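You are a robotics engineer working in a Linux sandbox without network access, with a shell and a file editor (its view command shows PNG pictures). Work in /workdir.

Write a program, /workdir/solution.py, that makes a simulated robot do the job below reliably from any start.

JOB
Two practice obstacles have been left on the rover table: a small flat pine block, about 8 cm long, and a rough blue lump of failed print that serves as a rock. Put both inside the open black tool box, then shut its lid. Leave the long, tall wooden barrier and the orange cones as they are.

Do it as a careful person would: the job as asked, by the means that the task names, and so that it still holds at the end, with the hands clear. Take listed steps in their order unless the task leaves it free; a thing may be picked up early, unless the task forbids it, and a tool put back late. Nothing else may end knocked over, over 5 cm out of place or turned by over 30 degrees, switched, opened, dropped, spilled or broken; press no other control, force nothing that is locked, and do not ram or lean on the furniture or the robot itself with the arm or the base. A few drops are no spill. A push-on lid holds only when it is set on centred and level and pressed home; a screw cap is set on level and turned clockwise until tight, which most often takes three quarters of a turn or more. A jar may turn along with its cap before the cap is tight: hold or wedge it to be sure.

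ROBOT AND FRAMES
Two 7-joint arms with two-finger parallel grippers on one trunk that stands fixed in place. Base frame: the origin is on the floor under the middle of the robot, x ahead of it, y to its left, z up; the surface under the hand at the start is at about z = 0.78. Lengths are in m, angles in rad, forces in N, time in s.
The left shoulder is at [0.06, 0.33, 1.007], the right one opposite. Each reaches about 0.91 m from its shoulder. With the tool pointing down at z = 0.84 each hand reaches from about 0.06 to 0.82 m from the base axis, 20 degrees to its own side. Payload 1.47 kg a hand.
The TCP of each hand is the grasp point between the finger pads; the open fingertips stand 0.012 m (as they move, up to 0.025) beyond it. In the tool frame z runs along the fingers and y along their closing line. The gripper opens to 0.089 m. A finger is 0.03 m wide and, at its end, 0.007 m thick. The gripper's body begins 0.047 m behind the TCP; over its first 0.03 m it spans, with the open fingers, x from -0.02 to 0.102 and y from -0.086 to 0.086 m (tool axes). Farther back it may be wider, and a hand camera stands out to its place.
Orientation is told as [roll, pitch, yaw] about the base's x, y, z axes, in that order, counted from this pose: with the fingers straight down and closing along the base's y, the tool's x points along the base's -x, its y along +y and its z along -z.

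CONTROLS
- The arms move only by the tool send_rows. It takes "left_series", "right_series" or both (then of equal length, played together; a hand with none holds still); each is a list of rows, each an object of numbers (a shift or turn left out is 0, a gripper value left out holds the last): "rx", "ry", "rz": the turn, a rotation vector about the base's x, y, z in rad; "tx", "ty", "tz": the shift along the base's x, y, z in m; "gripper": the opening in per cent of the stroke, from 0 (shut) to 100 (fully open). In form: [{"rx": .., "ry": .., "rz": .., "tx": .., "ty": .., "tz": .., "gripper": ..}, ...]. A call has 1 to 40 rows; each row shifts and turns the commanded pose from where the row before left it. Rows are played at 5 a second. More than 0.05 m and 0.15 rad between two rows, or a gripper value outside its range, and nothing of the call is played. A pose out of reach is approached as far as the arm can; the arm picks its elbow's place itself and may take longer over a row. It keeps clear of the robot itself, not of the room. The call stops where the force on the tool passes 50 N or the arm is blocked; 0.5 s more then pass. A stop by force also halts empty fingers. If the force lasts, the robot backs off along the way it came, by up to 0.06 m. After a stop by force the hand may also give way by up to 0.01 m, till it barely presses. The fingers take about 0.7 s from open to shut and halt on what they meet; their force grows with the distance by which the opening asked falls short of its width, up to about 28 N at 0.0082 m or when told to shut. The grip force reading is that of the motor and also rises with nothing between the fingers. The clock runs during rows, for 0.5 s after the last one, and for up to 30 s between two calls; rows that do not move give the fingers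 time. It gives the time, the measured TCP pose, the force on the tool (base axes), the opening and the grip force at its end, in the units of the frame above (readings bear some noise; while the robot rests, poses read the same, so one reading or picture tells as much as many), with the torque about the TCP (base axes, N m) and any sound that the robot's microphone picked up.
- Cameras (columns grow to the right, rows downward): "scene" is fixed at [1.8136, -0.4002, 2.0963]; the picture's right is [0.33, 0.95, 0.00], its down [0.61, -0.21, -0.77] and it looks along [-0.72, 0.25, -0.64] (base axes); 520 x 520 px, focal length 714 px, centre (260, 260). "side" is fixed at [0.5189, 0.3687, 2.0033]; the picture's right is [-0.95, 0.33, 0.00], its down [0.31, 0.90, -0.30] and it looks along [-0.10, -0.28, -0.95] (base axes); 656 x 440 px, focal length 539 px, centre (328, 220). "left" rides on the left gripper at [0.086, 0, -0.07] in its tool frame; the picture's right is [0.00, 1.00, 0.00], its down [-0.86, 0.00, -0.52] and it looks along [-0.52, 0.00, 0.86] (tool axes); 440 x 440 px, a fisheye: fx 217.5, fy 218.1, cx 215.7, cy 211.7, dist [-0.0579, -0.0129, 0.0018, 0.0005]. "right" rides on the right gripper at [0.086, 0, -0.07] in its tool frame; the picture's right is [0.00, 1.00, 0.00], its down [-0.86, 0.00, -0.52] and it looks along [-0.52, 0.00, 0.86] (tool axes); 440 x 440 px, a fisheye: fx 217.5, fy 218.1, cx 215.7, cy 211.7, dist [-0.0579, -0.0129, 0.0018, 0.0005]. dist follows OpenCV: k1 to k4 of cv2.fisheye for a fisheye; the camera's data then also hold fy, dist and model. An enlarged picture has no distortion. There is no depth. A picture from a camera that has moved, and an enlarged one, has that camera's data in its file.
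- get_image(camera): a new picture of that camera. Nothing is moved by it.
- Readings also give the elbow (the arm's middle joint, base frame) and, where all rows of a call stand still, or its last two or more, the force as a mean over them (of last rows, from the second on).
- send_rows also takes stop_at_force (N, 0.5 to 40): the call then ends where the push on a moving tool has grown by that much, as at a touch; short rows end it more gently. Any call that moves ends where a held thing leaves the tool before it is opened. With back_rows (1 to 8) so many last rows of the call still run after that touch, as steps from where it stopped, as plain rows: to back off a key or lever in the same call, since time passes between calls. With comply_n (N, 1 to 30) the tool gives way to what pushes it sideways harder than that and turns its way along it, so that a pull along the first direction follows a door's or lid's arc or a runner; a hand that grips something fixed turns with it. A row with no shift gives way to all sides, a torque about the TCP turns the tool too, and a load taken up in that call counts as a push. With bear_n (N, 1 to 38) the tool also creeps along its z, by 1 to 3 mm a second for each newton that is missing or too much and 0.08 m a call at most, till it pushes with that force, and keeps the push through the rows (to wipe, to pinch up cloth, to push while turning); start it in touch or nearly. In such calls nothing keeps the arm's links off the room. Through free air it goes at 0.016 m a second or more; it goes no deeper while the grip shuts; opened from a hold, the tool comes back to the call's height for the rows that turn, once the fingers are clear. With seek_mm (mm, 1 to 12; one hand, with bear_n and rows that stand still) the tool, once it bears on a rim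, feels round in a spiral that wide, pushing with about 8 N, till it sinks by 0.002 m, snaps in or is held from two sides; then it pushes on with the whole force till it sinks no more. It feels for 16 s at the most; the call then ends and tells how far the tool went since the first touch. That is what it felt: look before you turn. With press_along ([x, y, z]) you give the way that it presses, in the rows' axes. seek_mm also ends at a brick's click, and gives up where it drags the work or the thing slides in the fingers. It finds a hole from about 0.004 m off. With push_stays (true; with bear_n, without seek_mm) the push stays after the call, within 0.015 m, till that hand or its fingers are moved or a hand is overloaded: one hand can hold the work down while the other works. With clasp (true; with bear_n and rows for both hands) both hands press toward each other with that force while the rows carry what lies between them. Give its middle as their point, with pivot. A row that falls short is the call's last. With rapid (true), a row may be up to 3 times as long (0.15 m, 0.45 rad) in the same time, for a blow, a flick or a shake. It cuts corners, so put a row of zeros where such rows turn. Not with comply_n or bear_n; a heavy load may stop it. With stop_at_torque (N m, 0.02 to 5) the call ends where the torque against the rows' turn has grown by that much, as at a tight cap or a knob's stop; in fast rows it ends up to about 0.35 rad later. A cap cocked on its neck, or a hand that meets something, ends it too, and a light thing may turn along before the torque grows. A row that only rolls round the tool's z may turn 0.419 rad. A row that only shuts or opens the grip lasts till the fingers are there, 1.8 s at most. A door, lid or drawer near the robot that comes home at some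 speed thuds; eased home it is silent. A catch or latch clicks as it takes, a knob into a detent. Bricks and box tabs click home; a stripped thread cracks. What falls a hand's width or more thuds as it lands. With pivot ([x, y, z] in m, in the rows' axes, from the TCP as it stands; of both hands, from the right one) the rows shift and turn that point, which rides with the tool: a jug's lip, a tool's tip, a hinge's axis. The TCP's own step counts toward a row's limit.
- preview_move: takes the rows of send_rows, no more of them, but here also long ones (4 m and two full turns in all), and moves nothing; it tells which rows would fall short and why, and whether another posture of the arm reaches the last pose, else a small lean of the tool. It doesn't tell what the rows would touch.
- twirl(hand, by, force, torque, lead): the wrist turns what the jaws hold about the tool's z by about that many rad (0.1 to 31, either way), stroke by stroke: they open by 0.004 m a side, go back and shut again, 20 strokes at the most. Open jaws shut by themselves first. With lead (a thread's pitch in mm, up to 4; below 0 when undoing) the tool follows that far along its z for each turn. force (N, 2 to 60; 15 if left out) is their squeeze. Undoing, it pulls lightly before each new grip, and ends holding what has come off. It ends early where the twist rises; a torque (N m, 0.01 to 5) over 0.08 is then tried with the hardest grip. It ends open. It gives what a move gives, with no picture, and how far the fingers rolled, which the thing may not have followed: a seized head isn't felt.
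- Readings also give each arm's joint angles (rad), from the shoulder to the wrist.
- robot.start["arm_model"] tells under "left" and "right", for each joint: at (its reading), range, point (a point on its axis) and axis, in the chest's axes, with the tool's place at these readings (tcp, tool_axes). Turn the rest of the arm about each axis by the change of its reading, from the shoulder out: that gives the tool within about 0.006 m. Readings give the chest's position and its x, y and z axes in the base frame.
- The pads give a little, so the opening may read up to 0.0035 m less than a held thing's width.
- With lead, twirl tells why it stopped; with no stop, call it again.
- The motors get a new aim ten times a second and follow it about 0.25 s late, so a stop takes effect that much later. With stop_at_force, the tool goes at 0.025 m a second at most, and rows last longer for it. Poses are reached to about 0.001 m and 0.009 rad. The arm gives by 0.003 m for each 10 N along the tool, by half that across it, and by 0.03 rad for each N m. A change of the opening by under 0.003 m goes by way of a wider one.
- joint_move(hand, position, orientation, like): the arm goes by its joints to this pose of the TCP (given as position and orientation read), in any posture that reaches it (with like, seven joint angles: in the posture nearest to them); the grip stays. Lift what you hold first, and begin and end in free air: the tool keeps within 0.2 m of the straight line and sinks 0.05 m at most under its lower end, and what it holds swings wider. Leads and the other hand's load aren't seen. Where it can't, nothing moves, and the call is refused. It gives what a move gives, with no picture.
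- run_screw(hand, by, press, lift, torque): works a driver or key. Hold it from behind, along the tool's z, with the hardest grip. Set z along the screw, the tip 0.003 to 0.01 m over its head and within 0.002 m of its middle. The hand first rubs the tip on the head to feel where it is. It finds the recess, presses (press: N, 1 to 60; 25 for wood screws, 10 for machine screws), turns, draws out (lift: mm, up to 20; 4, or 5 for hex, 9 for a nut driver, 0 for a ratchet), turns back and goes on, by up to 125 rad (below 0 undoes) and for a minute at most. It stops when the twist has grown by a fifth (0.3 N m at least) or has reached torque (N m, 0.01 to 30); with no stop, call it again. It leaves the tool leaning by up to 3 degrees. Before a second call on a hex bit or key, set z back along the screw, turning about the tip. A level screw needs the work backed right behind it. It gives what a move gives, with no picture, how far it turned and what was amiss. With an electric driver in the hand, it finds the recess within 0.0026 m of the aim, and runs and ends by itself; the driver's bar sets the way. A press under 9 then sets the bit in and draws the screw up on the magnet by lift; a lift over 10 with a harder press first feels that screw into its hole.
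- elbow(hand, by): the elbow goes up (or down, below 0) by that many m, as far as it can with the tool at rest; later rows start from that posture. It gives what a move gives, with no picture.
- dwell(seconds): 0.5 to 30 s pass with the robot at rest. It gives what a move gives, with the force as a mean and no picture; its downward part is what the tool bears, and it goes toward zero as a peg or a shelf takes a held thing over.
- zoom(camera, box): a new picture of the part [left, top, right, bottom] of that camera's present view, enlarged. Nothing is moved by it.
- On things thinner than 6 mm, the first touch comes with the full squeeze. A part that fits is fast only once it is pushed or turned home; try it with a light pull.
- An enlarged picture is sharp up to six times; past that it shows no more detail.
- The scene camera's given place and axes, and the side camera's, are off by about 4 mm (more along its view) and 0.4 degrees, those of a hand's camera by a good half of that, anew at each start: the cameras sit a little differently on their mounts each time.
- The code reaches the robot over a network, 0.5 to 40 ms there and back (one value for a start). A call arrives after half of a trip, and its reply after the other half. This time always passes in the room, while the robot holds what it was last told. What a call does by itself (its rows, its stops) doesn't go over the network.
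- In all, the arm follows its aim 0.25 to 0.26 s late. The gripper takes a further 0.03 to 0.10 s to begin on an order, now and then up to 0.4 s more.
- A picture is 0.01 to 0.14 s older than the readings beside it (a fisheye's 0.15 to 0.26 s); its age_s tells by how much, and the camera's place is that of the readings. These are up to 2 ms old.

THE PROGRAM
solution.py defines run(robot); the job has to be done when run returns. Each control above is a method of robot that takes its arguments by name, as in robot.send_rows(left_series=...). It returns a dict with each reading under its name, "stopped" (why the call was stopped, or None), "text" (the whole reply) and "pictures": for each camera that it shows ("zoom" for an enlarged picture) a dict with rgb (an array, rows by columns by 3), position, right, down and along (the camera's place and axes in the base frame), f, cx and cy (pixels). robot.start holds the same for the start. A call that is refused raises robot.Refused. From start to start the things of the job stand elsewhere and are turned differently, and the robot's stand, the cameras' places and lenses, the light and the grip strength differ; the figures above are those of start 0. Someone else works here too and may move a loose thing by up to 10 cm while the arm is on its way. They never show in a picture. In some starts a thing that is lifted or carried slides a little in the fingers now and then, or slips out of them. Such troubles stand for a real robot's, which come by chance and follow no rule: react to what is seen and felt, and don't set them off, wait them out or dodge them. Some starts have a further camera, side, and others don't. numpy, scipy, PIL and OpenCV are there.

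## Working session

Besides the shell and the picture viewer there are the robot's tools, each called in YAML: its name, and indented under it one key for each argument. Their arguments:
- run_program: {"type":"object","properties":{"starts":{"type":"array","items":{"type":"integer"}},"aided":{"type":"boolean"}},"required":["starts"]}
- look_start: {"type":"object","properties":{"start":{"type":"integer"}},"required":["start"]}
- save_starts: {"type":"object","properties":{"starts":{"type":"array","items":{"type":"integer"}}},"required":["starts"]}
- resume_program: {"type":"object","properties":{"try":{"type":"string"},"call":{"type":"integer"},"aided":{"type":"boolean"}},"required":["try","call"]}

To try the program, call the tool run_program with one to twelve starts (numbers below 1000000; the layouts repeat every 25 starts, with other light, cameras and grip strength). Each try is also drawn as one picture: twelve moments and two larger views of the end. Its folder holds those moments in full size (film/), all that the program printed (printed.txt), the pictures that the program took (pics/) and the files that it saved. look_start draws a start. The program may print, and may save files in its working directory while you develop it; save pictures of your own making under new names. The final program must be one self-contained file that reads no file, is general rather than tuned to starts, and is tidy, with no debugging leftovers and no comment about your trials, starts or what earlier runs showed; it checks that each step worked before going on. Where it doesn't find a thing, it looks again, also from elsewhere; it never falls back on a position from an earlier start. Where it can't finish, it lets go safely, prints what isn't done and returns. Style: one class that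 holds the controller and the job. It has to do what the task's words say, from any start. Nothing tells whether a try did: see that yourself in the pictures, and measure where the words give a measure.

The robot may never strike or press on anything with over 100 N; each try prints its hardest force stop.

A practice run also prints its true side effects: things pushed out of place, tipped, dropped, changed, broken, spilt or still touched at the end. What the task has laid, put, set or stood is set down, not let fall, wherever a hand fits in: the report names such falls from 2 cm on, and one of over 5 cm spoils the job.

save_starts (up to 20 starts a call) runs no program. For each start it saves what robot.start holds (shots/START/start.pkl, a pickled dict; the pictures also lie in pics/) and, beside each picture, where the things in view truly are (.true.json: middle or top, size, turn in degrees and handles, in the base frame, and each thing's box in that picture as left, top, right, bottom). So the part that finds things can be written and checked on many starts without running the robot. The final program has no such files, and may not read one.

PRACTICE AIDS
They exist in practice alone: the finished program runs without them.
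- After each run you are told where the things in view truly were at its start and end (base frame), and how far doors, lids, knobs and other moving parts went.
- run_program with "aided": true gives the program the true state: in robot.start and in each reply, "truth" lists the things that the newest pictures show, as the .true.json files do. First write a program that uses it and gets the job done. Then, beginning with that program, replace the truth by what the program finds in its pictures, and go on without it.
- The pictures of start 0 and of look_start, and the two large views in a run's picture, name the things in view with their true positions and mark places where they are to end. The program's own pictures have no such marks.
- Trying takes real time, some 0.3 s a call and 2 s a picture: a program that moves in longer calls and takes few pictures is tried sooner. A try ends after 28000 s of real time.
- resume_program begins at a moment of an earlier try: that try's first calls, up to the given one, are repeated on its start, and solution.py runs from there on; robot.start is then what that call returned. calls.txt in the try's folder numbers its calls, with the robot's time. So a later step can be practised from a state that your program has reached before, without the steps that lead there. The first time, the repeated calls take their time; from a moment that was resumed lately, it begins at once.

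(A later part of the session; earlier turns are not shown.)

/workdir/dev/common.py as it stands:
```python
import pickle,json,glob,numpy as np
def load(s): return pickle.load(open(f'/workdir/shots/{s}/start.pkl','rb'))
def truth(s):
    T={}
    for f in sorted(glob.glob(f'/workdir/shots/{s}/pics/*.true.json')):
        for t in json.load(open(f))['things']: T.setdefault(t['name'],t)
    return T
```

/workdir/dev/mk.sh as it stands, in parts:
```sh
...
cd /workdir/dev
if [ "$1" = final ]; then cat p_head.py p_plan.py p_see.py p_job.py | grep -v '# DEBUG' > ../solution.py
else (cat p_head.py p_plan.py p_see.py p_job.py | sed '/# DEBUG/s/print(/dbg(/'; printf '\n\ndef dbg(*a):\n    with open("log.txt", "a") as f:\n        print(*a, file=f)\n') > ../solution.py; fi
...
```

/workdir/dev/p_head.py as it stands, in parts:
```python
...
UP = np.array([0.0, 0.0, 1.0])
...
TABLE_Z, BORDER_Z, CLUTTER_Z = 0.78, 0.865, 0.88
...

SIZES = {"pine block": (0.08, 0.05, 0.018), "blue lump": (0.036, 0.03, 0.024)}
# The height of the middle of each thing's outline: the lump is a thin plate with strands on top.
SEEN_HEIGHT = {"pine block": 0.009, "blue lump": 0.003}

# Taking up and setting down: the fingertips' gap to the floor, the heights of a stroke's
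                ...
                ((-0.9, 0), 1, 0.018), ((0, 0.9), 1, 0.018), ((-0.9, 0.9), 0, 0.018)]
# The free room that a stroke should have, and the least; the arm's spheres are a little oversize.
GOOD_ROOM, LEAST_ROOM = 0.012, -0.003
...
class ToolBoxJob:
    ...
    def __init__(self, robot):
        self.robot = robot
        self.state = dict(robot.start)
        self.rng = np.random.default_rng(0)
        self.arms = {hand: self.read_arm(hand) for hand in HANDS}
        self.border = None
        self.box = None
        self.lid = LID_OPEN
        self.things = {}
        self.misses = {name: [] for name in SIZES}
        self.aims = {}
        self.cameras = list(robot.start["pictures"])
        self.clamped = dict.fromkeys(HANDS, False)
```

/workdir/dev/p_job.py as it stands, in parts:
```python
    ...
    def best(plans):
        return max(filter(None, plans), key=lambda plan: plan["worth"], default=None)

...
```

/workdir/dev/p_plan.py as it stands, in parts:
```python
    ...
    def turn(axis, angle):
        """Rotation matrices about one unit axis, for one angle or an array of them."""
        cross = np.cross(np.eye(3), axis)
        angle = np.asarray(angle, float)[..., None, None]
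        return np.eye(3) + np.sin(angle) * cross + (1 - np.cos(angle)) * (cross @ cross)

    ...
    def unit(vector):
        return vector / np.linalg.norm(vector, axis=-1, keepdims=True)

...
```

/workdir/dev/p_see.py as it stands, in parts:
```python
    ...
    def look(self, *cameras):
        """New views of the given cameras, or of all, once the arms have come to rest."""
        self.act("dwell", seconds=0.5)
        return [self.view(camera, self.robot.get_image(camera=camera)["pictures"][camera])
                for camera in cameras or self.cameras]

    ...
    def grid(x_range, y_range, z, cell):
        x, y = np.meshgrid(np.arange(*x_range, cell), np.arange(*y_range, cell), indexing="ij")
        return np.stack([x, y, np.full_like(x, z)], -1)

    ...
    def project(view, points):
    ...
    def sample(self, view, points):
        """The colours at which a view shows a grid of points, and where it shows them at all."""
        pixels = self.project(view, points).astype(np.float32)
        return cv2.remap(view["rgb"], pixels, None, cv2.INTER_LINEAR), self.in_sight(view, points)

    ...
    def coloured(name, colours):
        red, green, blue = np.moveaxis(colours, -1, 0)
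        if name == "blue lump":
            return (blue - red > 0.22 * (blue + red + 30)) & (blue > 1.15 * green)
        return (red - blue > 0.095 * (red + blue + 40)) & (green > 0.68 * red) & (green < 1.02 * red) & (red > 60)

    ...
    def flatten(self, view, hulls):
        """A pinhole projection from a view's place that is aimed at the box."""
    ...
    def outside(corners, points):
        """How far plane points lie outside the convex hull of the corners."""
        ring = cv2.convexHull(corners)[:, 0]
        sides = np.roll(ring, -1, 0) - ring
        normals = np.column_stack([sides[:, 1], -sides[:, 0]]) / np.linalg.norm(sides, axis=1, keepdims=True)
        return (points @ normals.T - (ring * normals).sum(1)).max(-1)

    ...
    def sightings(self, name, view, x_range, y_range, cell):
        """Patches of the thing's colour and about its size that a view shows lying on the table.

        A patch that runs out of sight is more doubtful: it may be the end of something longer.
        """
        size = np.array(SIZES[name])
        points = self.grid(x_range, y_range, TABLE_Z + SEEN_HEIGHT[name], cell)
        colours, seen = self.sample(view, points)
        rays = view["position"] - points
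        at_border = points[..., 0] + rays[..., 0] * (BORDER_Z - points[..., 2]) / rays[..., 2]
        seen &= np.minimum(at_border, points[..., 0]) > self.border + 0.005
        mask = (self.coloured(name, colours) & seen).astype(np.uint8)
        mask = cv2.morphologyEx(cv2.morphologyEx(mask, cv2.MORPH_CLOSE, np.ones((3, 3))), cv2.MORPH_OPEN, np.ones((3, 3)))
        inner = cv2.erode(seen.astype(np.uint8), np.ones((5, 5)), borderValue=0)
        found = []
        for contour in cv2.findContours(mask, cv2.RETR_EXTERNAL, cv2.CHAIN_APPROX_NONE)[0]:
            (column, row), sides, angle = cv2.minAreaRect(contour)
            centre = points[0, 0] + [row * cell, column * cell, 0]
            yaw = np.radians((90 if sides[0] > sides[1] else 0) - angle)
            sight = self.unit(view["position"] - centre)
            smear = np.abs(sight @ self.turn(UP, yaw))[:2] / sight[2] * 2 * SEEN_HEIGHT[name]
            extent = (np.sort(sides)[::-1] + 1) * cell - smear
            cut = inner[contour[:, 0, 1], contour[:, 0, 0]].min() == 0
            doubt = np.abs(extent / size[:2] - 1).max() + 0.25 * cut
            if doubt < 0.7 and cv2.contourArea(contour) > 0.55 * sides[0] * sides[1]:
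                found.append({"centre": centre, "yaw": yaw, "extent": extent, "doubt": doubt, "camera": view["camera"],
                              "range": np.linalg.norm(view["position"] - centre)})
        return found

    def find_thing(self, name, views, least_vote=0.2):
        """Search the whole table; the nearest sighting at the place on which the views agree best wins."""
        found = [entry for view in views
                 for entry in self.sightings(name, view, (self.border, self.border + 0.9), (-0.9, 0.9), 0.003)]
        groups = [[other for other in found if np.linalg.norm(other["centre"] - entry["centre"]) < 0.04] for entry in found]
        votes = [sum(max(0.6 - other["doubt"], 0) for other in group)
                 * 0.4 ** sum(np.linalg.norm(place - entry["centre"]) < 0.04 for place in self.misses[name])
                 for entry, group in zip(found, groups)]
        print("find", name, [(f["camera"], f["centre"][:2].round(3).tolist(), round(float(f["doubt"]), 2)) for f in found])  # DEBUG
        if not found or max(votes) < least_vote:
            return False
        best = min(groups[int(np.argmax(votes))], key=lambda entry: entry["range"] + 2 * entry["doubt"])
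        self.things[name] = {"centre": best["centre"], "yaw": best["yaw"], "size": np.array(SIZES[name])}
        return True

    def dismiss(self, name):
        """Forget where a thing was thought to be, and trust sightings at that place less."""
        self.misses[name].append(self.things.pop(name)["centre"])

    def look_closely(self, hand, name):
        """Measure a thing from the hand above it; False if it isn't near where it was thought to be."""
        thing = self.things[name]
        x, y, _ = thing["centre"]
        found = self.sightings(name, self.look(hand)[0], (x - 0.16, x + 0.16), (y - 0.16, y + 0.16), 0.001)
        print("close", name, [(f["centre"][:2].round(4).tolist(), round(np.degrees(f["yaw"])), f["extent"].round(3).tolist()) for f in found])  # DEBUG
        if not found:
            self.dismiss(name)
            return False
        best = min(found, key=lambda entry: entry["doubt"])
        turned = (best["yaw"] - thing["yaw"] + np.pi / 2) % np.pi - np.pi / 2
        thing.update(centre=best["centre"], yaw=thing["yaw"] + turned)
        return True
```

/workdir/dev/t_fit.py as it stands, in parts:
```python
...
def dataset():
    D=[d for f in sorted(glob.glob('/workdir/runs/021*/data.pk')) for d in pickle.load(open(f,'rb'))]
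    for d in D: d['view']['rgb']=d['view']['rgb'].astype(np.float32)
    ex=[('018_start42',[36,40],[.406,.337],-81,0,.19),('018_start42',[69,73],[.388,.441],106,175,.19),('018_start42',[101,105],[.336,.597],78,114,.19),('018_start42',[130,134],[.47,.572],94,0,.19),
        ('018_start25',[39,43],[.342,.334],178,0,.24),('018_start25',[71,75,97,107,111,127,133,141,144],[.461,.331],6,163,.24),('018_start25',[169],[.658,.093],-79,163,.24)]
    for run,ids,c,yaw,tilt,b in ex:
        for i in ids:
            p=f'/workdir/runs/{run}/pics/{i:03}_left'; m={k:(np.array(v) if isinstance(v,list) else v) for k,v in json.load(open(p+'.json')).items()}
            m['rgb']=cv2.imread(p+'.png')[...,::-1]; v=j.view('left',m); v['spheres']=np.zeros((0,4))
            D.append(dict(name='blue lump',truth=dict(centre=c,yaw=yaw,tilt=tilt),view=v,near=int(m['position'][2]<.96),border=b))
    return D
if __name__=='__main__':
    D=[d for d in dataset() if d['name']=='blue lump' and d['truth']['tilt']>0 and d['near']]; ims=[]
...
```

run_program:
  starts: [1,3,5,13,14,18]
  aided: true

```text
start 1: the program ran to its end; ended at 91 s after 65 calls; force stops 0; side effects: scrap tipped; scrap was dropped, not set down; picture: runs/022_start1/film.png
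truly, at the start (base frame, m): pine block middle [0.34, -0.25, 0.789], turned -180.0 degrees; tool box top [0.732, -0.008, 0.784], turned 39.0 degrees; failed print middle [0.385, 0.202, 0.792], turned -77.0 degrees; tool box lid middle [0.623, 0.129, 0.997], turned to 105.0 degrees (shut 0.0, open 105.0)
truly, at the end (base frame, m): pine block middle [0.34, -0.25, 0.789], turned -180.0 degrees; tool box top [0.732, -0.008, 0.784], turned 39.0 degrees; failed print middle [0.503, -0.15, 0.791], turned 7.0 degrees; tool box lid middle [0.623, 0.129, 0.997], turned to 105.0 degrees (shut 0.0, open 105.0); rover power switch middle [0.342, 0.704, 0.836], turned to -12.0 degrees (shut -12.0, open 12.0); rover go button middle [0.4, 0.695, 0.838], slid to -0.0 (shut 0.0, open 0.003); rover right wheel middle [0.307, 0.71, 0.812], turned to 0.0 degrees (shut 0.0, open 360.0); rover mode dial middle [0.375, 0.785, 0.844], turned to 0.0 degrees (shut 0.0, open 60.0); rover middle [0.375, 0.739, 0.807], turned 0.0 degrees; rover left wheel middle [0.443, 0.71, 0.812], turned to 0.0 degrees (shut 0.0, open 360.0); marker cone middle [0.37, -0.75, 0.824], turned -95.0 degrees
truly, parts that move: tool box lid turns from 0 (shut) to 105 (open) degrees: 105 at the start, 105 to 105 on the way, 105 at the end; rover go button slides from 0 (shut) to 3 (open) mm: -0 at the start, -0 to -0 on the way, -0 at the end; rover power switch turns from -12 (shut) to 12 (open) degrees: -12 at the start, -12 to -12 on the way, -12 at the end; rover right wheel turns from 0 (shut) to 360 (open) degrees: 0 at the start, 0 to 0 on the way, 0 at the end; rover left wheel turns from 0 (shut) to 360 (open) degrees: 0 at the start, 0 to 0 on the way, 0 at the end; rover mode dial turns from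 0 (shut) to 60 (open) degrees: 0 at the start, 0 to 0 on the way, 0 at the end
DROP blue lump [ 0.44 -0.15  1.  ] tilt 0 -> ([0.503, -0.15, 0.791], 114)

start 3: the program ran to its end; ended at 285 s after 191 calls; force stops 0; side effects: scrap tipped; scrap was dropped, not set down; picture: runs/022_start3/film.png
truly, at the start (base frame, m): pine block middle [0.34, -0.2, 0.789], turned 180.0 degrees; tool box top [0.748, 0.037, 0.784], turned 84.0 degrees; failed print middle [0.373, 0.223, 0.792], turned 65.0 degrees; tool box lid middle [0.574, 0.055, 0.997], turned to 105.0 degrees (shut 0.0, open 105.0)
truly, at the end (base frame, m): pine block middle [0.34, -0.2, 0.789], turned 180.0 degrees; tool box top [0.748, 0.037, 0.784], turned 84.0 degrees; failed print middle [0.77, -0.2, 0.791], turned 21.0 degrees; tool box lid middle [0.574, 0.055, 0.997], turned to 105.0 degrees (shut 0.0, open 105.0); rover power switch middle [0.342, 0.754, 0.836], turned to -12.0 degrees (shut -12.0, open 12.0); rover go button middle [0.4, 0.745, 0.838], slid to -0.0 (shut 0.0, open 0.003); marker cone middle [0.37, -0.7, 0.824], turned -95.0 degrees; rover right wheel middle [0.307, 0.76, 0.812], turned to 0.0 degrees (shut 0.0, open 360.0); rover mode dial middle [0.375, 0.835, 0.844], turned to 0.0 degrees (shut 0.0, open 60.0); rover middle [0.375, 0.789, 0.807], turned 0.0 degrees; rover left wheel middle [0.443, 0.76, 0.812], turned to 0.0 degrees (shut 0.0, open 360.0)
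truly, parts that move: tool box lid turns from 0 (shut) to 105 (open) degrees: 105 at the start, 105 to 105 on the way, 105 at the end; rover go button slides from 0 (shut) to 3 (open) mm: -0 at the start, -0 to -0 on the way, -0 at the end; rover power switch turns from -12 (shut) to 12 (open) degrees: -12 at the start, -12 to -12 on the way, -12 at the end; rover right wheel turns from 0 (shut) to 360 (open) degrees: 0 at the start, 0 to 0 on the way, 0 at the end; rover mode dial turns from 0 (shut) to 60 (open) degrees: 0 at the start, 0 to 0 on the way, 0 at the end; rover left wheel turns from 0 (shut) to 360 (open) degrees: 0 at the start, 0 to 0 on the way, 0 at the end
DROP blue lump [ 0.71 -0.44  0.97] tilt 3 -> ([0.714, -0.434, 0.797], 0)
DROP blue lump [ 0.71 -0.27  0.98] tilt 2 -> ([0.77, -0.2, 0.791], 114)

start 5: the program ran to its end; ended at 100 s after 73 calls; force stops 0; side effects: scrap tipped; scrap was dropped, not set down; picture: runs/022_start5/film.png
truly, at the start (base frame, m): pine block middle [0.34, -0.2, 0.789], turned -180.0 degrees; tool box top [0.643, -0.022, 0.784], turned 19.0 degrees; failed print middle [0.302, 0.21, 0.792], turned 7.0 degrees; tool box lid middle [0.586, 0.143, 0.997], turned to 105.0 degrees (shut 0.0, open 105.0)
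truly, at the end (base frame, m): pine block middle [0.34, -0.2, 0.789], turned -180.0 degrees; tool box top [0.643, -0.022, 0.784], turned 19.0 degrees; failed print middle [0.366, -0.067, 0.792], turned 147.0 degrees; tool box lid middle [0.586, 0.143, 0.997], turned to 105.0 degrees (shut 0.0, open 105.0); rover power switch middle [0.342, 0.754, 0.836], turned to -12.0 degrees (shut -12.0, open 12.0); rover go button middle [0.4, 0.745, 0.838], slid to -0.0 (shut 0.0, open 0.003); marker cone middle [0.37, -0.7, 0.824], turned -95.0 degrees; rover right wheel middle [0.307, 0.76, 0.812], turned to 0.0 degrees (shut 0.0, open 360.0); rover mode dial middle [0.375, 0.835, 0.844], turned to 0.0 degrees (shut 0.0, open 60.0); rover middle [0.375, 0.789, 0.807], turned 0.0 degrees; rover left wheel middle [0.443, 0.76, 0.812], turned to 0.0 degrees (shut 0.0, open 360.0)
truly, parts that move: tool box lid turns from 0 (shut) to 105 (open) degrees: 105 at the start, 105 to 105 on the way, 105 at the end; rover go button slides from 0 (shut) to 3 (open) mm: -0 at the start, -0 to -0 on the way, -0 at the end; rover power switch turns from -12 (shut) to 12 (open) degrees: -12 at the start, -12 to -12 on the way, -12 at the end; rover right wheel turns from 0 (shut) to 360 (open) degrees: 0 at the start, 0 to 0 on the way, 0 at the end; rover mode dial turns from 0 (shut) to 60 (open) degrees: 0 at the start, 0 to 0 on the way, 0 at the end; rover left wheel turns from 0 (shut) to 360 (open) degrees: 0 at the start, 0 to 0 on the way, 0 at the end
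DROP blue lump [ 0.42 -0.07  1.  ] tilt 2 -> ([0.366, -0.067, 0.792], 175)

start 13: the program ran to its end; ended at 223 s after 147 calls; force stops 0; side effects: scrap tipped; scrap was dropped, not set down; picture: runs/022_start13/film.png
truly, at the start (base frame, m): pine block middle [0.34, -0.15, 0.789], turned 180.0 degrees; tool box top [0.705, 0.058, 0.784], turned 69.0 degrees; failed print middle [0.336, 0.298, 0.792], turned 94.0 degrees; tool box lid middle [0.541, 0.119, 0.997], turned to 105.0 degrees (shut 0.0, open 105.0)
truly, at the end (base frame, m): pine block middle [0.34, -0.15, 0.789], turned 180.0 degrees; tool box top [0.705, 0.058, 0.784], turned 69.0 degrees; failed print middle [0.443, -0.214, 0.791], turned 20.0 degrees; tool box lid middle [0.541, 0.119, 0.997], turned to 105.0 degrees (shut 0.0, open 105.0); marker cone middle [0.37, -0.65, 0.824], turned -95.0 degrees; rover go button middle [0.4, 0.795, 0.838], slid to -0.0 (shut 0.0, open 0.003); rover power switch middle [0.342, 0.804, 0.836], turned to -12.0 degrees (shut -12.0, open 12.0)
truly, parts that move: tool box lid turns from 0 (shut) to 105 (open) degrees: 105 at the start, 105 to 105 on the way, 105 at the end; rover go button slides from 0 (shut) to 3 (open) mm: -0 at the start, -0 to -0 on the way, -0 at the end; rover power switch turns from -12 (shut) to 12 (open) degrees: -12 at the start, -12 to -12 on the way, -12 at the end
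DROP blue lump [ 0.29 -0.04  0.96] tilt 0 -> ([0.292, -0.043, 0.792], 0)
DROP blue lump [ 0.29 -0.05  0.97] tilt 0 -> ([0.294, -0.046, 0.792], 0)
DROP blue lump [ 0.42 -0.24  0.99] tilt 0 -> ([0.443, -0.214, 0.791], 114)

start 14: the program ran to its end; ended at 105 s after 74 calls; force stops 0; side effects: scrap tipped; scrap was dropped, not set down; picture: runs/022_start14/film.png
truly, at the start (base frame, m): pine block middle [0.34, -0.25, 0.789], turned 180.0 degrees; tool box top [0.781, -0.021, 0.784], turned 70.0 degrees; failed print middle [0.479, 0.237, 0.792], turned 28.0 degrees; tool box lid middle [0.617, 0.038, 0.997], turned to 105.0 degrees (shut 0.0, open 105.0)
truly, at the end (base frame, m): pine block middle [0.34, -0.25, 0.789], turned 180.0 degrees; tool box top [0.781, -0.021, 0.784], turned 70.0 degrees; failed print middle [0.617, -0.111, 0.792], turned 162.0 degrees; tool box lid middle [0.617, 0.038, 0.997], turned to 105.0 degrees (shut 0.0, open 105.0); rover power switch middle [0.342, 0.704, 0.836], turned to -12.0 degrees (shut -12.0, open 12.0); rover go button middle [0.4, 0.695, 0.838], slid to -0.0 (shut 0.0, open 0.003); rover right wheel middle [0.307, 0.71, 0.812], turned to 0.0 degrees (shut 0.0, open 360.0); rover mode dial middle [0.375, 0.785, 0.844], turned to 0.0 degrees (shut 0.0, open 60.0); rover middle [0.375, 0.739, 0.807], turned 0.0 degrees; rover left wheel middle [0.443, 0.71, 0.812], turned to 0.0 degrees (shut 0.0, open 360.0); marker cone middle [0.37, -0.75, 0.824], turned -95.0 degrees
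truly, parts that move: tool box lid turns from 0 (shut) to 105 (open) degrees: 105 at the start, 105 to 105 on the way, 105 at the end; rover go button slides from 0 (shut) to 3 (open) mm: -0 at the start, -0 to -0 on the way, -0 at the end; rover power switch turns from -12 (shut) to 12 (open) degrees: -12 at the start, -12 to -12 on the way, -12 at the end; rover right wheel turns from 0 (shut) to 360 (open) degrees: 0 at the start, 0 to 0 on the way, 0 at the end; rover mode dial turns from 0 (shut) to 60 (open) degrees: 0 at the start, 0 to 0 on the way, 0 at the end; rover left wheel turns from 0 (shut) to 360 (open) degrees: 0 at the start, 0 to 0 on the way, 0 at the end
DROP blue lump [ 0.39 -0.01  0.97] tilt 1 -> ([0.617, -0.111, 0.792], 175)

start 18: the program ran to its end; ended at 263 s after 167 calls; force stops 0; side effects: scrap tipped; scrap was dropped, not set down; picture: runs/022_start18/film.png
truly, at the start (base frame, m): pine block middle [0.34, -0.25, 0.789], turned -180.0 degrees; tool box top [0.655, -0.049, 0.784], turned 12.0 degrees; failed print middle [0.291, 0.276, 0.792], turned -11.0 degrees; tool box lid middle [0.619, 0.122, 0.997], turned to 105.0 degrees (shut 0.0, open 105.0)
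truly, at the end (base frame, m): pine block middle [0.34, -0.25, 0.789], turned -180.0 degrees; tool box top [0.655, -0.049, 0.784], turned 12.0 degrees; failed print middle [0.265, -0.062, 0.795], turned -95.0 degrees; tool box lid middle [0.619, 0.122, 0.997], turned to 105.0 degrees (shut 0.0, open 105.0); rover power switch middle [0.342, 0.704, 0.836], turned to -12.0 degrees (shut -12.0, open 12.0); rover go button middle [0.4, 0.695, 0.838], slid to -0.0 (shut 0.0, open 0.003); rover right wheel middle [0.307, 0.71, 0.812], turned to 0.0 degrees (shut 0.0, open 360.0); rover mode dial middle [0.375, 0.785, 0.844], turned to 0.0 degrees (shut 0.0, open 60.0); rover middle [0.375, 0.739, 0.807], turned 0.0 degrees; rover left wheel middle [0.443, 0.71, 0.812], turned to 0.0 degrees (shut 0.0, open 360.0); marker cone middle [0.37, -0.75, 0.824], turned -95.0 degrees
truly, parts that move: tool box lid turns from 0 (shut) to 105 (open) degrees: 105 at the start, 105 to 105 on the way, 105 at the end; rover go button slides from 0 (shut) to 3 (open) mm: -0 at the start, -0 to -0 on the way, -0 at the end; rover power switch turns from -12 (shut) to 12 (open) degrees: -12 at the start, -12 to -12 on the way, -12 at the end; rover right wheel turns from 0 (shut) to 360 (open) degrees: 0 at the start, 0 to 0 on the way, 0 at the end; rover left wheel turns from 0 (shut) to 360 (open) degrees: 0 at the start, 0 to 0 on the way, 0 at the end; rover mode dial turns from 0 (shut) to 60 (open) degrees: 0 at the start, 0 to 0 on the way, 0 at the end
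DROP blue lump [0.32 0.08 0.98] tilt 1 -> ([0.32, 0.066, 0.792], 0)
DROP blue lump [0.32 0.02 0.98] tilt 1 -> ([0.318, 0.022, 0.792], 0)
DROP blue lump [ 0.33 -0.01  0.98] tilt 1 -> ([0.326, -0.005, 0.792], 0)
DROP blue lump [ 0.32 -0.06  0.99] tilt 1 -> ([0.265, -0.062, 0.795], 92)
```

```bash
cd /workdir/dev; cat > t_fit2.py <<'E'
from t_fit import *
import itertools
PLATE=np.array([(x,y,z) for x in(-.018,.018) for y in(-.015,.015) for z in(-.003,.003)])
STRANDS=np.array([(r*np.cos(a),r*np.sin(a),z) for a in np.arange(6)*np.pi/3 for r,z in((.006,.003),(.012,.013),(.006,.02))])
def fit_lump(self,views,centre):
    samples=[]
    for view in views:
        middle=self.project(view,centre); span=0.06*view["f"]/np.linalg.norm(view["position"]-centre)
        ahead=self.unit(centre-view["position"]); across=self.unit(np.cross(ahead,[1,0,0]))
        plane=self.grid((-.05,.05),(-.05,.05),0,.002)[...,:2]@[across,np.cross(ahead,across)]+centre
        colours,seen=self.sample(view,plane); blue=self.coloured("blue lump",colours)
        weight=np.where(blue,1,np.where(colours.max(-1)<90,-.4,-1))*seen
        flat=self.flatten(view,[centre[None]])
        samples.append((flat,flat(plane.reshape(-1,3)),weight.ravel().astype(np.float32),.0015/np.linalg.norm(view["position"]-centre)))
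    def place(p):
        x,y,yaw,tilt,spin=p
        axes=self.turn(UP,yaw)@self.turn([0,1,0],-tilt*(tilt>1.5))@self.turn(UP,spin)
        hulls=[h@axes.T for h in(PLATE,STRANDS)]; mid=np.array([x,y,TABLE_Z-min(h[:,2].min() for h in hulls)])
        return mid,axes,[h+mid for h in hulls]
    def score(p):
        total=0; hulls=place(p)[2]
        for flat,pts,weight,soft in samples:
            plate,strands=(np.clip(.5-self.outside(flat(h),pts)/(2*soft),0,1) for h in hulls)
            total+=weight@plate+np.where(weight>0,.8,.3)*weight@(strands*(1-plate))
        return total
    low,high=np.array([*centre[:2]-.015,-np.pi,1.1,0]),np.array([*centre[:2]+.015,np.pi,np.pi,np.pi])
    res=[]
    for tl,th,n in((0,0,60),(1.55,np.pi,500)):
        low[3],high[3]=tl,th
        params=self.rng.uniform(low,high,(n,5))
        for spread in(.15,.12,.1,.08,.06,.04,.03,.02,0):
            sc=np.array([score(p) for p in params]); o=np.argsort(-sc)[:n//40+2]; best=params[o]
            params=np.repeat(best,10,0); params=params+spread*(high-low)*self.rng.normal(size=params.shape)*self.rng.random((len(params),1)); params[:,3]=params[:,3].clip(tl,th); params=np.concatenate([best,params])
        res.append((sc[o[0]],)+place(best[0])[:2])
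    tot=sum(w[w>0].sum() for _,_,w,_ in samples)
    return [(s/tot,m,a) for s,m,a in res]
if __name__=='__main__':
    D=[d for d in dataset() if d['name']=='blue lump']; G=[list(g) for _,g in itertools.groupby(D,key=lambda d:tuple(d['truth']['centre'][:2]))]
    part=int(sys.argv[1])
    for g in G[part::2]:
        t=g[0]['truth']; o=f"tilt {t['tilt']:3} n{len(g)}"; t0=time.time()
        far=[d for d in g if not d['near']]
        for sub in [g,far[:3],g[:2],g[2:4],g[4:6]][:5 if len(g)>2 else 1]:
            if not sub: continue
            c=np.array([*t['centre'][:2],.792])+[*j.rng.normal(size=2)*.005,0]
            (su,mu,au),(st,mt,at)=fit_lump(j,[d['view'] for d in sub],c); n=at[:,2]
            o+=f" | up {su:.2f} tip {st:.2f} {np.degrees(np.arccos(n[2])):3.0f} az {(np.degrees(np.arctan2(n[1],n[0]))-t['yaw'])%360:3.0f}"
        print(o,round(time.time()-t0),flush=True)
E
export OMP_NUM_THREADS=1 OPENBLAS_NUM_THREADS=1; (python t_fit2.py 0 > /tmp/a.txt 2>&1 & python t_fit2.py 1 > /tmp/b.txt 2>&1; wait); sort /tmp/a.txt /tmp/b.txt
```

```text
tilt   0 n2 | up 0.82 tip 0.63 138 az 263 1
tilt   0 n2 | up 0.86 tip 0.68 160 az 120 1
tilt   0 n2 | up 0.88 tip 0.77 139 az 257 1
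tilt   0 n6 | up 0.76 tip 0.57 132 az 101 | up 0.75 tip 0.69 121 az 282 | up 0.87 tip 0.78 151 az 195 | up 0.87 tip 0.76 148 az 103 | up 0.89 tip 0.81 137 az 104 9
tilt   0 n6 | up 0.76 tip 0.65 130 az  87 | up 0.74 tip 0.75 128 az  93 | up 0.87 tip 0.80 136 az 106 | up 0.87 tip 0.78 153 az  17 | up 0.87 tip 0.82 122 az 271 9
tilt   0 n6 | up 0.77 tip 0.55 128 az 269 | up 0.73 tip 0.63 129 az 341 | up 0.88 tip 0.77 151 az 121 | up 0.87 tip 0.76 104 az   3 | up 0.87 tip 0.80 140 az 265 9
tilt   0 n6 | up 0.84 tip 0.47 117 az  77 | up 0.84 tip 0.56 124 az 258 | up 0.88 tip 0.81 139 az  89 | up 0.87 tip 0.81 146 az 247 | up 0.82 tip 0.73 151 az  76 9
tilt   0 n6 | up 0.84 tip 0.59 117 az 264 | up 0.83 tip 0.64 125 az 257 | up 0.87 tip 0.77 154 az 189 | up 0.85 tip 0.80 145 az  66 | up 0.90 tip 0.83 132 az 263 9
tilt   0 n6 | up 0.85 tip 0.62 133 az 271 | up 0.84 tip 0.67 134 az 266 | up 0.89 tip 0.81 148 az 268 | up 0.89 tip 0.80 159 az 179 | up 0.90 tip 0.82 143 az 272 9
tilt   0 n6 | up 0.85 tip 0.68 133 az  87 | up 0.84 tip 0.72 131 az  94 | up 0.87 tip 0.81 141 az  83 | up 0.88 tip 0.80 127 az  91 | up 0.89 tip 0.82 141 az  83 9
tilt   0 n6 | up 0.86 tip 0.74 131 az  93 | up 0.85 tip 0.79 145 az  74 | up 0.89 tip 0.81 142 az  95 | up 0.89 tip 0.81 130 az  90 | up 0.89 tip 0.81 144 az 270 9
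tilt   0 n6 | up 0.89 tip 0.61 146 az 137 | up 0.89 tip 0.68 132 az 178 | up 0.91 tip 0.84 164 az 144 | up 0.89 tip 0.79 164 az 183 | up 0.91 tip 0.83 173 az  70 9
tilt  92 n6 | up -0.15 tip 0.57  92 az  91 | up -0.35 tip 0.58  90 az  90 | up -0.25 tip 0.29 105 az 314 | up 0.17 tip 0.63  97 az  91 | up -0.30 tip 0.59  89 az  86 9
tilt 114 n2 | up 0.21 tip 0.72 114 az 270 1
tilt 114 n6 | up 0.49 tip 0.81 113 az 269 | up 0.51 tip 0.72 108 az 266 | up 0.45 tip 0.76 112 az 265 | up 0.59 tip 0.84 101 az 264 | up 0.73 tip 0.78 141 az  76 9
tilt 114 n6 | up 0.68 tip 0.83 119 az 268 | up 0.72 tip 0.83 121 az 270 | up 0.76 tip 0.90 118 az 268 | up 0.74 tip 0.85 121 az 271 | up 0.81 tip 0.89 124 az 272 9
tilt 132 n6 | up 0.42 tip 0.78 134 az 138 | up 0.50 tip 0.75 129 az 130 | up 0.81 tip 0.86 179 az 152 | up 0.08 tip 0.65 134 az 137 | up 0.75 tip 0.86 127 az 106 9
tilt 132 n6 | up 0.71 tip 0.75 137 az 129 | up 0.79 tip 0.75 136 az 129 | up 0.83 tip 0.92 131 az 121 | up 0.74 tip 0.74 128 az  87 | up 0.70 tip 0.77 140 az 121 9
tilt 163 n1 | up 0.79 tip 0.89 169 az 252 1
tilt 163 n9 | up 0.53 tip 0.79 170 az 110 | up 0.57 tip 0.80 159 az 114 | up 0.72 tip 0.82 159 az 151 | up 0.54 tip 0.83 180 az  64 | up 0.43 tip 0.74 173 az 189 10
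tilt 175 n2 | up 0.77 tip 0.85 172 az 287 1
```

```bash
cd /workdir/dev; python - <<'E'
s=open('p_head.py').read()
s=s.replace('''SIZES = {"pine block": (0.08, 0.05, 0.018), "blue lump": (0.036, 0.03, 0.024)}
# The height of the middle of each thing's outline: the lump is a thin plate with strands on top.
SEEN_HEIGHT = {"pine block": 0.009, "blue lump": 0.003}
''','''BLOCK, LUMP = "pine block", "blue lump"
SIZES = {BLOCK: (0.08, 0.05, 0.018), LUMP: (0.036, 0.03, 0.024)}
# The lump is a thin plate (half sizes) with a ball of loose strands (radius) on top.
PLATE, STRANDS = np.array([0.018, 0.015, 0.003]), 0.011
# The height of the middle of each thing's outline, and how strictly that outline is judged.
SEEN_HEIGHT = {BLOCK: 0.009, LUMP: 0.003}
STRICTNESS = {BLOCK: 1.0, LUMP: 0.4}
''')
s=s.replace('''# The free room that a stroke''','''# How far the tool can pitch just above the table: with its camera down, and with its camera up.
PITCH_RANGE = (-0.6, 1.05)
# The free room that a stroke''')
s=s.replace('''        self.things = {}
''','''        self.things = {}
        self.upset = False
''')
open('p_head.py','w').write(s)

s=open('p_see.py').read()
s=s.replace('name == "blue lump"','name == LUMP').replace('"pine block"','BLOCK')
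s=s.replace('''            doubt = np.abs(extent / size[:2] - 1).max() + 0.25 * cut
            if doubt < 0.7 and cv2.contourArea(contour) > 0.55 * sides[0] * sides[1]:''','''            doubt = STRICTNESS[name] * np.abs(extent / size[:2] - 1).max() + 0.25 * cut
            if (doubt < 0.7 and min(sides) * cell > 0.005
                    and cv2.contourArea(contour) > 0.55 * STRICTNESS[name] * sides[0] * sides[1]):''')
s=s.replace('''"size": np.array(SIZES[name])}
        return True''','''"size": np.array(SIZES[name]), "tilt": 0, "views": []}
        return True''')
a=s.index("    def look_closely(")
s=s[:a]+'''    def lump_likeness(self, views, centre):
        """A function that rates poses of the lump (middles of its plate, axes) by the blue that they cover."""
        rays, weights = [], []
        for view in views:
            ahead = self.unit(centre - view["position"])
            across = self.unit(np.cross(ahead, [1, 0, 0]))
            points = centre + self.grid((-0.045, 0.046), (-0.045, 0.046), 0, 0.0025) @ [across, np.cross(ahead, across), ahead]
            colours, seen = self.sample(view, points)
            rays.append(self.unit(points[seen] - view["position"]).T.astype(np.float32))
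            weights.append(np.select([self.coloured(LUMP, colours), colours.max(-1) < 90], [1, -0.5], -1)[seen])
        blue = max(sum(np.sum(weight > 0) for weight in weights), 1)

        def likeness(middles, axes):
            total, inward = 0, axes.transpose(0, 2, 1).astype(np.float32)
            for view, directions, weight in zip(views, rays, weights):
                aim, ways = inward @ (middles - view["position"])[..., None].astype(np.float32), inward @ directions + 1e-9
                depth, half = aim / ways, PLATE[:, None].astype(np.float32) / np.abs(ways)
                plate = np.clip(0.5 + ((depth + half).min(1) - (depth - half).max(1)) / 0.008, 0, 1)
                aim[:, 2] += STRANDS
                off = np.sqrt(np.abs((aim ** 2).sum(1) - (aim * ways).sum(1) ** 2))
                strands = np.clip(0.5 + (STRANDS - off) / 0.003, 0, 1) * (1 - plate)
                total = total + plate @ weight + strands @ (weight * np.where(weight > 0, 0.8, 0.3))
            return total / blue
        return likeness

    def fit_lump(self, views, centre, tilts):
        """The likeness, middle and axes of the lump's best resting pose within a range of tilts."""
        likeness = self.lump_likeness(views, centre)
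        low, high = np.array([-0.015, -0.015, -np.pi, 0, tilts[0]]), np.array([0.015, 0.015, np.pi, np.pi, tilts[1]])
        params = self.rng.uniform(low, high, (1000 if tilts[1] else 200, 5))
        for spread in (0.15, 0.12, 0.1, 0.08, 0.06, 0.04, 0.03, 0.02, 0):
            x, y, yaw, spin, tilt = params.T
            axes = self.turn(UP, yaw) @ self.turn([0, 1, 0], tilt.clip(*tilts)) @ self.turn(UP, spin)
            heights = np.maximum(np.abs(axes[:, 2]) @ PLATE, STRANDS * (1 - axes[:, 2, 2]))
            middles = np.column_stack([centre[0] + x, centre[1] + y, TABLE_Z + heights])
            rated = likeness(middles, axes)
            order = np.argsort(-rated)[:20]
            young = np.repeat(params[order], 10, 0)
            young += spread * (high - low) * self.rng.normal(size=young.shape) * self.rng.random((len(young), 1))
            params = np.concatenate([params[order], young])
        return rated[order[0]], middles[order[0]], axes[order[0]]

    def lies_tipped(self, view, centre):
        """Judge from the latest close views whether the lump lies tipped, and if so, note how.

        Its yaw is then chosen so that a turn about the y axis of that yaw, along which an edge
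        of the plate runs, stands it up.
        """
        lump = self.things[LUMP]
        centre = centre + 0.01 * (view["position"] - centre) / (view["position"][2] - centre[2])
        lump["views"] = (lump["views"][-3:] if np.linalg.norm(centre - lump["centre"]) < 0.03 else []) + [view]
        upright = self.fit_lump(lump["views"], centre, (0, 0))[0]
        tipped, middle, axes = self.fit_lump(lump["views"], centre, (1.55, np.pi))
        print("lump", len(lump["views"]), round(upright, 2), round(tipped, 2), middle.round(3), axes[:, 2].round(2))  # DEBUG
        if upright > tipped + 0.02:
            self.upset = len(lump["views"]) < 2
            return False
        ways = np.cross([axes[:, 0], axes[:, 1], -axes[:, 0], -axes[:, 1]], UP)
        best = np.argmax(ways @ (0.25 * self.turn(UP, lump["yaw"])[:, 0] - axes[:, 2]))
        lump.update(centre=middle, yaw=np.arctan2(ways[best, 1], ways[best, 0]), tilt=np.arccos(axes[2, 2].clip(-1, 1)),
                    size=np.array(SIZES[LUMP])[[1 - best % 2, best % 2, 2]])
        return True

    def look_closely(self, hand, name):
        """Measure a thing from the hand above it; False if it isn't near where it was thought to be."""
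        thing, view = self.things[name], self.look(hand)[0]
        x, y, _ = thing["centre"]
        found = self.sightings(name, view, (x - 0.16, x + 0.16), (y - 0.16, y + 0.16), 0.001)
        print("close", name, [(f["centre"][:2].round(4).tolist(), round(np.degrees(f["yaw"])), f["extent"].round(3).tolist()) for f in found])  # DEBUG
        if not found:
            self.dismiss(name)
            return False
        best = min(found, key=lambda entry: entry["doubt"])
        if not (name == LUMP and self.upset and self.lies_tipped(view, best["centre"])):
            turned = (best["yaw"] - thing["yaw"] + np.pi / 2) % np.pi - np.pi / 2
            thing.update(centre=best["centre"], yaw=thing["yaw"] + turned, tilt=0, size=np.array(SIZES[name]))
        return True
'''
open('p_see.py','w').write(s)
E
cat > t_fit3.py <<'E'
from t_fit import *
import itertools
D=[d for d in dataset() if d['name']=='blue lump']; G=[list(g) for _,g in itertools.groupby(D,key=lambda d:tuple(d['truth']['centre'][:2]))]
F=j.fit_lump; rec=[]
def spy(*a): r=F(*a); rec.append(r); return r
j.fit_lump=spy
for g in G[int(sys.argv[1])::2]:
    t=g[0]['truth']; o=f"tilt {t['tilt']:3}"; t0=time.time(); j.border=g[0]['border']
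    for k in range(0,min(len(g),6),2):
        j.things[LUMP]=dict(centre=np.array([*t['centre'][:2],.783])+[*j.rng.normal(size=2)*.01,0],yaw=0,size=np.array(SIZES[LUMP]),tilt=0,views=[]); o+=' ||'
        for d in g[k:k+2]:
            j.upset=True; j.look=lambda h:[d['view']]
            if LUMP not in j.things or not j.look_closely('left',LUMP): o+=' LOST'; continue
            L=j.things[LUMP]; e=np.linalg.norm(L['centre'][:2]-t['centre'][:2])*1000
            o+=f" {rec[-2][0]-rec[-1][0]:+.2f}"+(f" {np.degrees(L['tilt']):3.0f}/{(np.degrees(L['yaw'])+180-t['yaw'])%360:3.0f}/{L['size'][1]*1000:.0f}" if L['tilt'] else '')+f" e{e:.0f}"
    print(o,f't{(time.time()-t0)/len(g[:6]):.1f}',flush=True)
E
export OMP_NUM_THREADS=1 OPENBLAS_NUM_THREADS=1; (python t_fit3.py 0 > /tmp/a.txt 2>&1 & python t_fit3.py 1 > /tmp/b.txt 2>&1; wait); sort /tmp/a.txt /tmp/b.txt
```

```text
tilt   0 || +0.01 116/271/30 e8 +0.10 e4 || +0.04 e4 +0.11 e4 || +0.02 114/266/30 e4 +0.09 e2 t0.1
tilt   0 || +0.02 127/270/30 e5 +0.13 e3 t0.1
tilt   0 || +0.02 136/261/36 e10 +0.05 e1 || +0.03 e1 +0.11 e3 || +0.02 e2 +0.09 e2 t0.2
tilt   0 || +0.02 e4 +0.14 e4 || -0.01 132/ 91/30 e6 +0.11 e2 || +0.05 e3 +0.15 e3 t0.1
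tilt   0 || +0.03 e4 +0.07 e3 || +0.09 e5 +0.14 e3 || +0.07 e5 +0.11 e4 t0.1
tilt   0 || +0.05 e1 +0.10 e1 || +0.07 e1 +0.08 e1 || -0.03 154/ 20/36 e17 +0.10 e4 t0.1
tilt   0 || +0.06 e6 +0.15 e13 t0.1
tilt   0 || +0.07 e3 +0.10 e3 || +0.07 e2 +0.13 e1 || +0.09 e2 +0.13 e2 t0.2
tilt   0 || +0.08 e2 +0.11 e1 || +0.05 e2 +0.10 e1 || +0.10 e1 +0.16 e1 t0.2
tilt   0 || +0.08 e3 +0.10 e2 || -0.00 116/ 87/30 e8 +0.08 e1 || -0.02 142/273/30 e7 +0.07 e3 t0.1
tilt   0 || +0.11 e1 +0.16 e5 t0.1
tilt   0 || -0.01 134/ 87/30 e7 +0.10 e1 || -0.05  97/283/30 e16 +0.06 e2 || +0.11 e2 +0.13 e1 t0.2
tilt  92 || -1.12  96/ 88/36 e11 -0.98  93/ 88/36 e11 || -0.70 108/112/30 e11 -0.51  94/ 93/36 e10 || -1.05  89/ 89/36 e11 -0.99  89/ 91/36 e10 t0.1
tilt 114 || -0.08 112/283/30 e11 -0.11 118/270/36 e9 || -0.00 122/238/30 e10 -0.09 118/262/30 e10 || -0.04 119/269/36 e12 -0.07 119/273/36 e12 t0.2
tilt 114 || -0.26 112/267/30 e10 -0.29 111/273/36 e11 || -0.24 109/271/36 e12 -0.25 111/271/36 e11 || -0.12 110/268/36 e8 -0.08  96/274/30 e13 t0.1
tilt 114 || -0.85 114/269/30 e6 -0.53 114/270/36 e6 t0.1
tilt 132 || +0.02 133/160/30 e8 -0.06 140/169/30 e8 || -0.66 130/154/30 e5 -0.60 134/147/36 e7 || -0.03 126/154/30 e8 -0.10 129/156/30 e8 t0.1
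tilt 132 || -0.04 166/170/30 e9 -0.10 145/160/30 e9 || -0.03 135/155/30 e5 -0.07 105/293/36 e9 || -0.07 142/109/36 e2 -0.11 136/101/36 e4 t0.1
tilt 163 || -0.07 161/180/30 e4 -0.10 160/179/30 e6 || +0.05 e7 -0.25 179/179/30 e3 || -0.09 164/179/30 e4 -0.37 155/175/30 e1 t0.1
tilt 163 || -0.11 167/178/30 e4 t0.1
tilt 175 || -0.05 173/ 90/36 e1 -0.10 170/ 91/36 e2 t0.1
```

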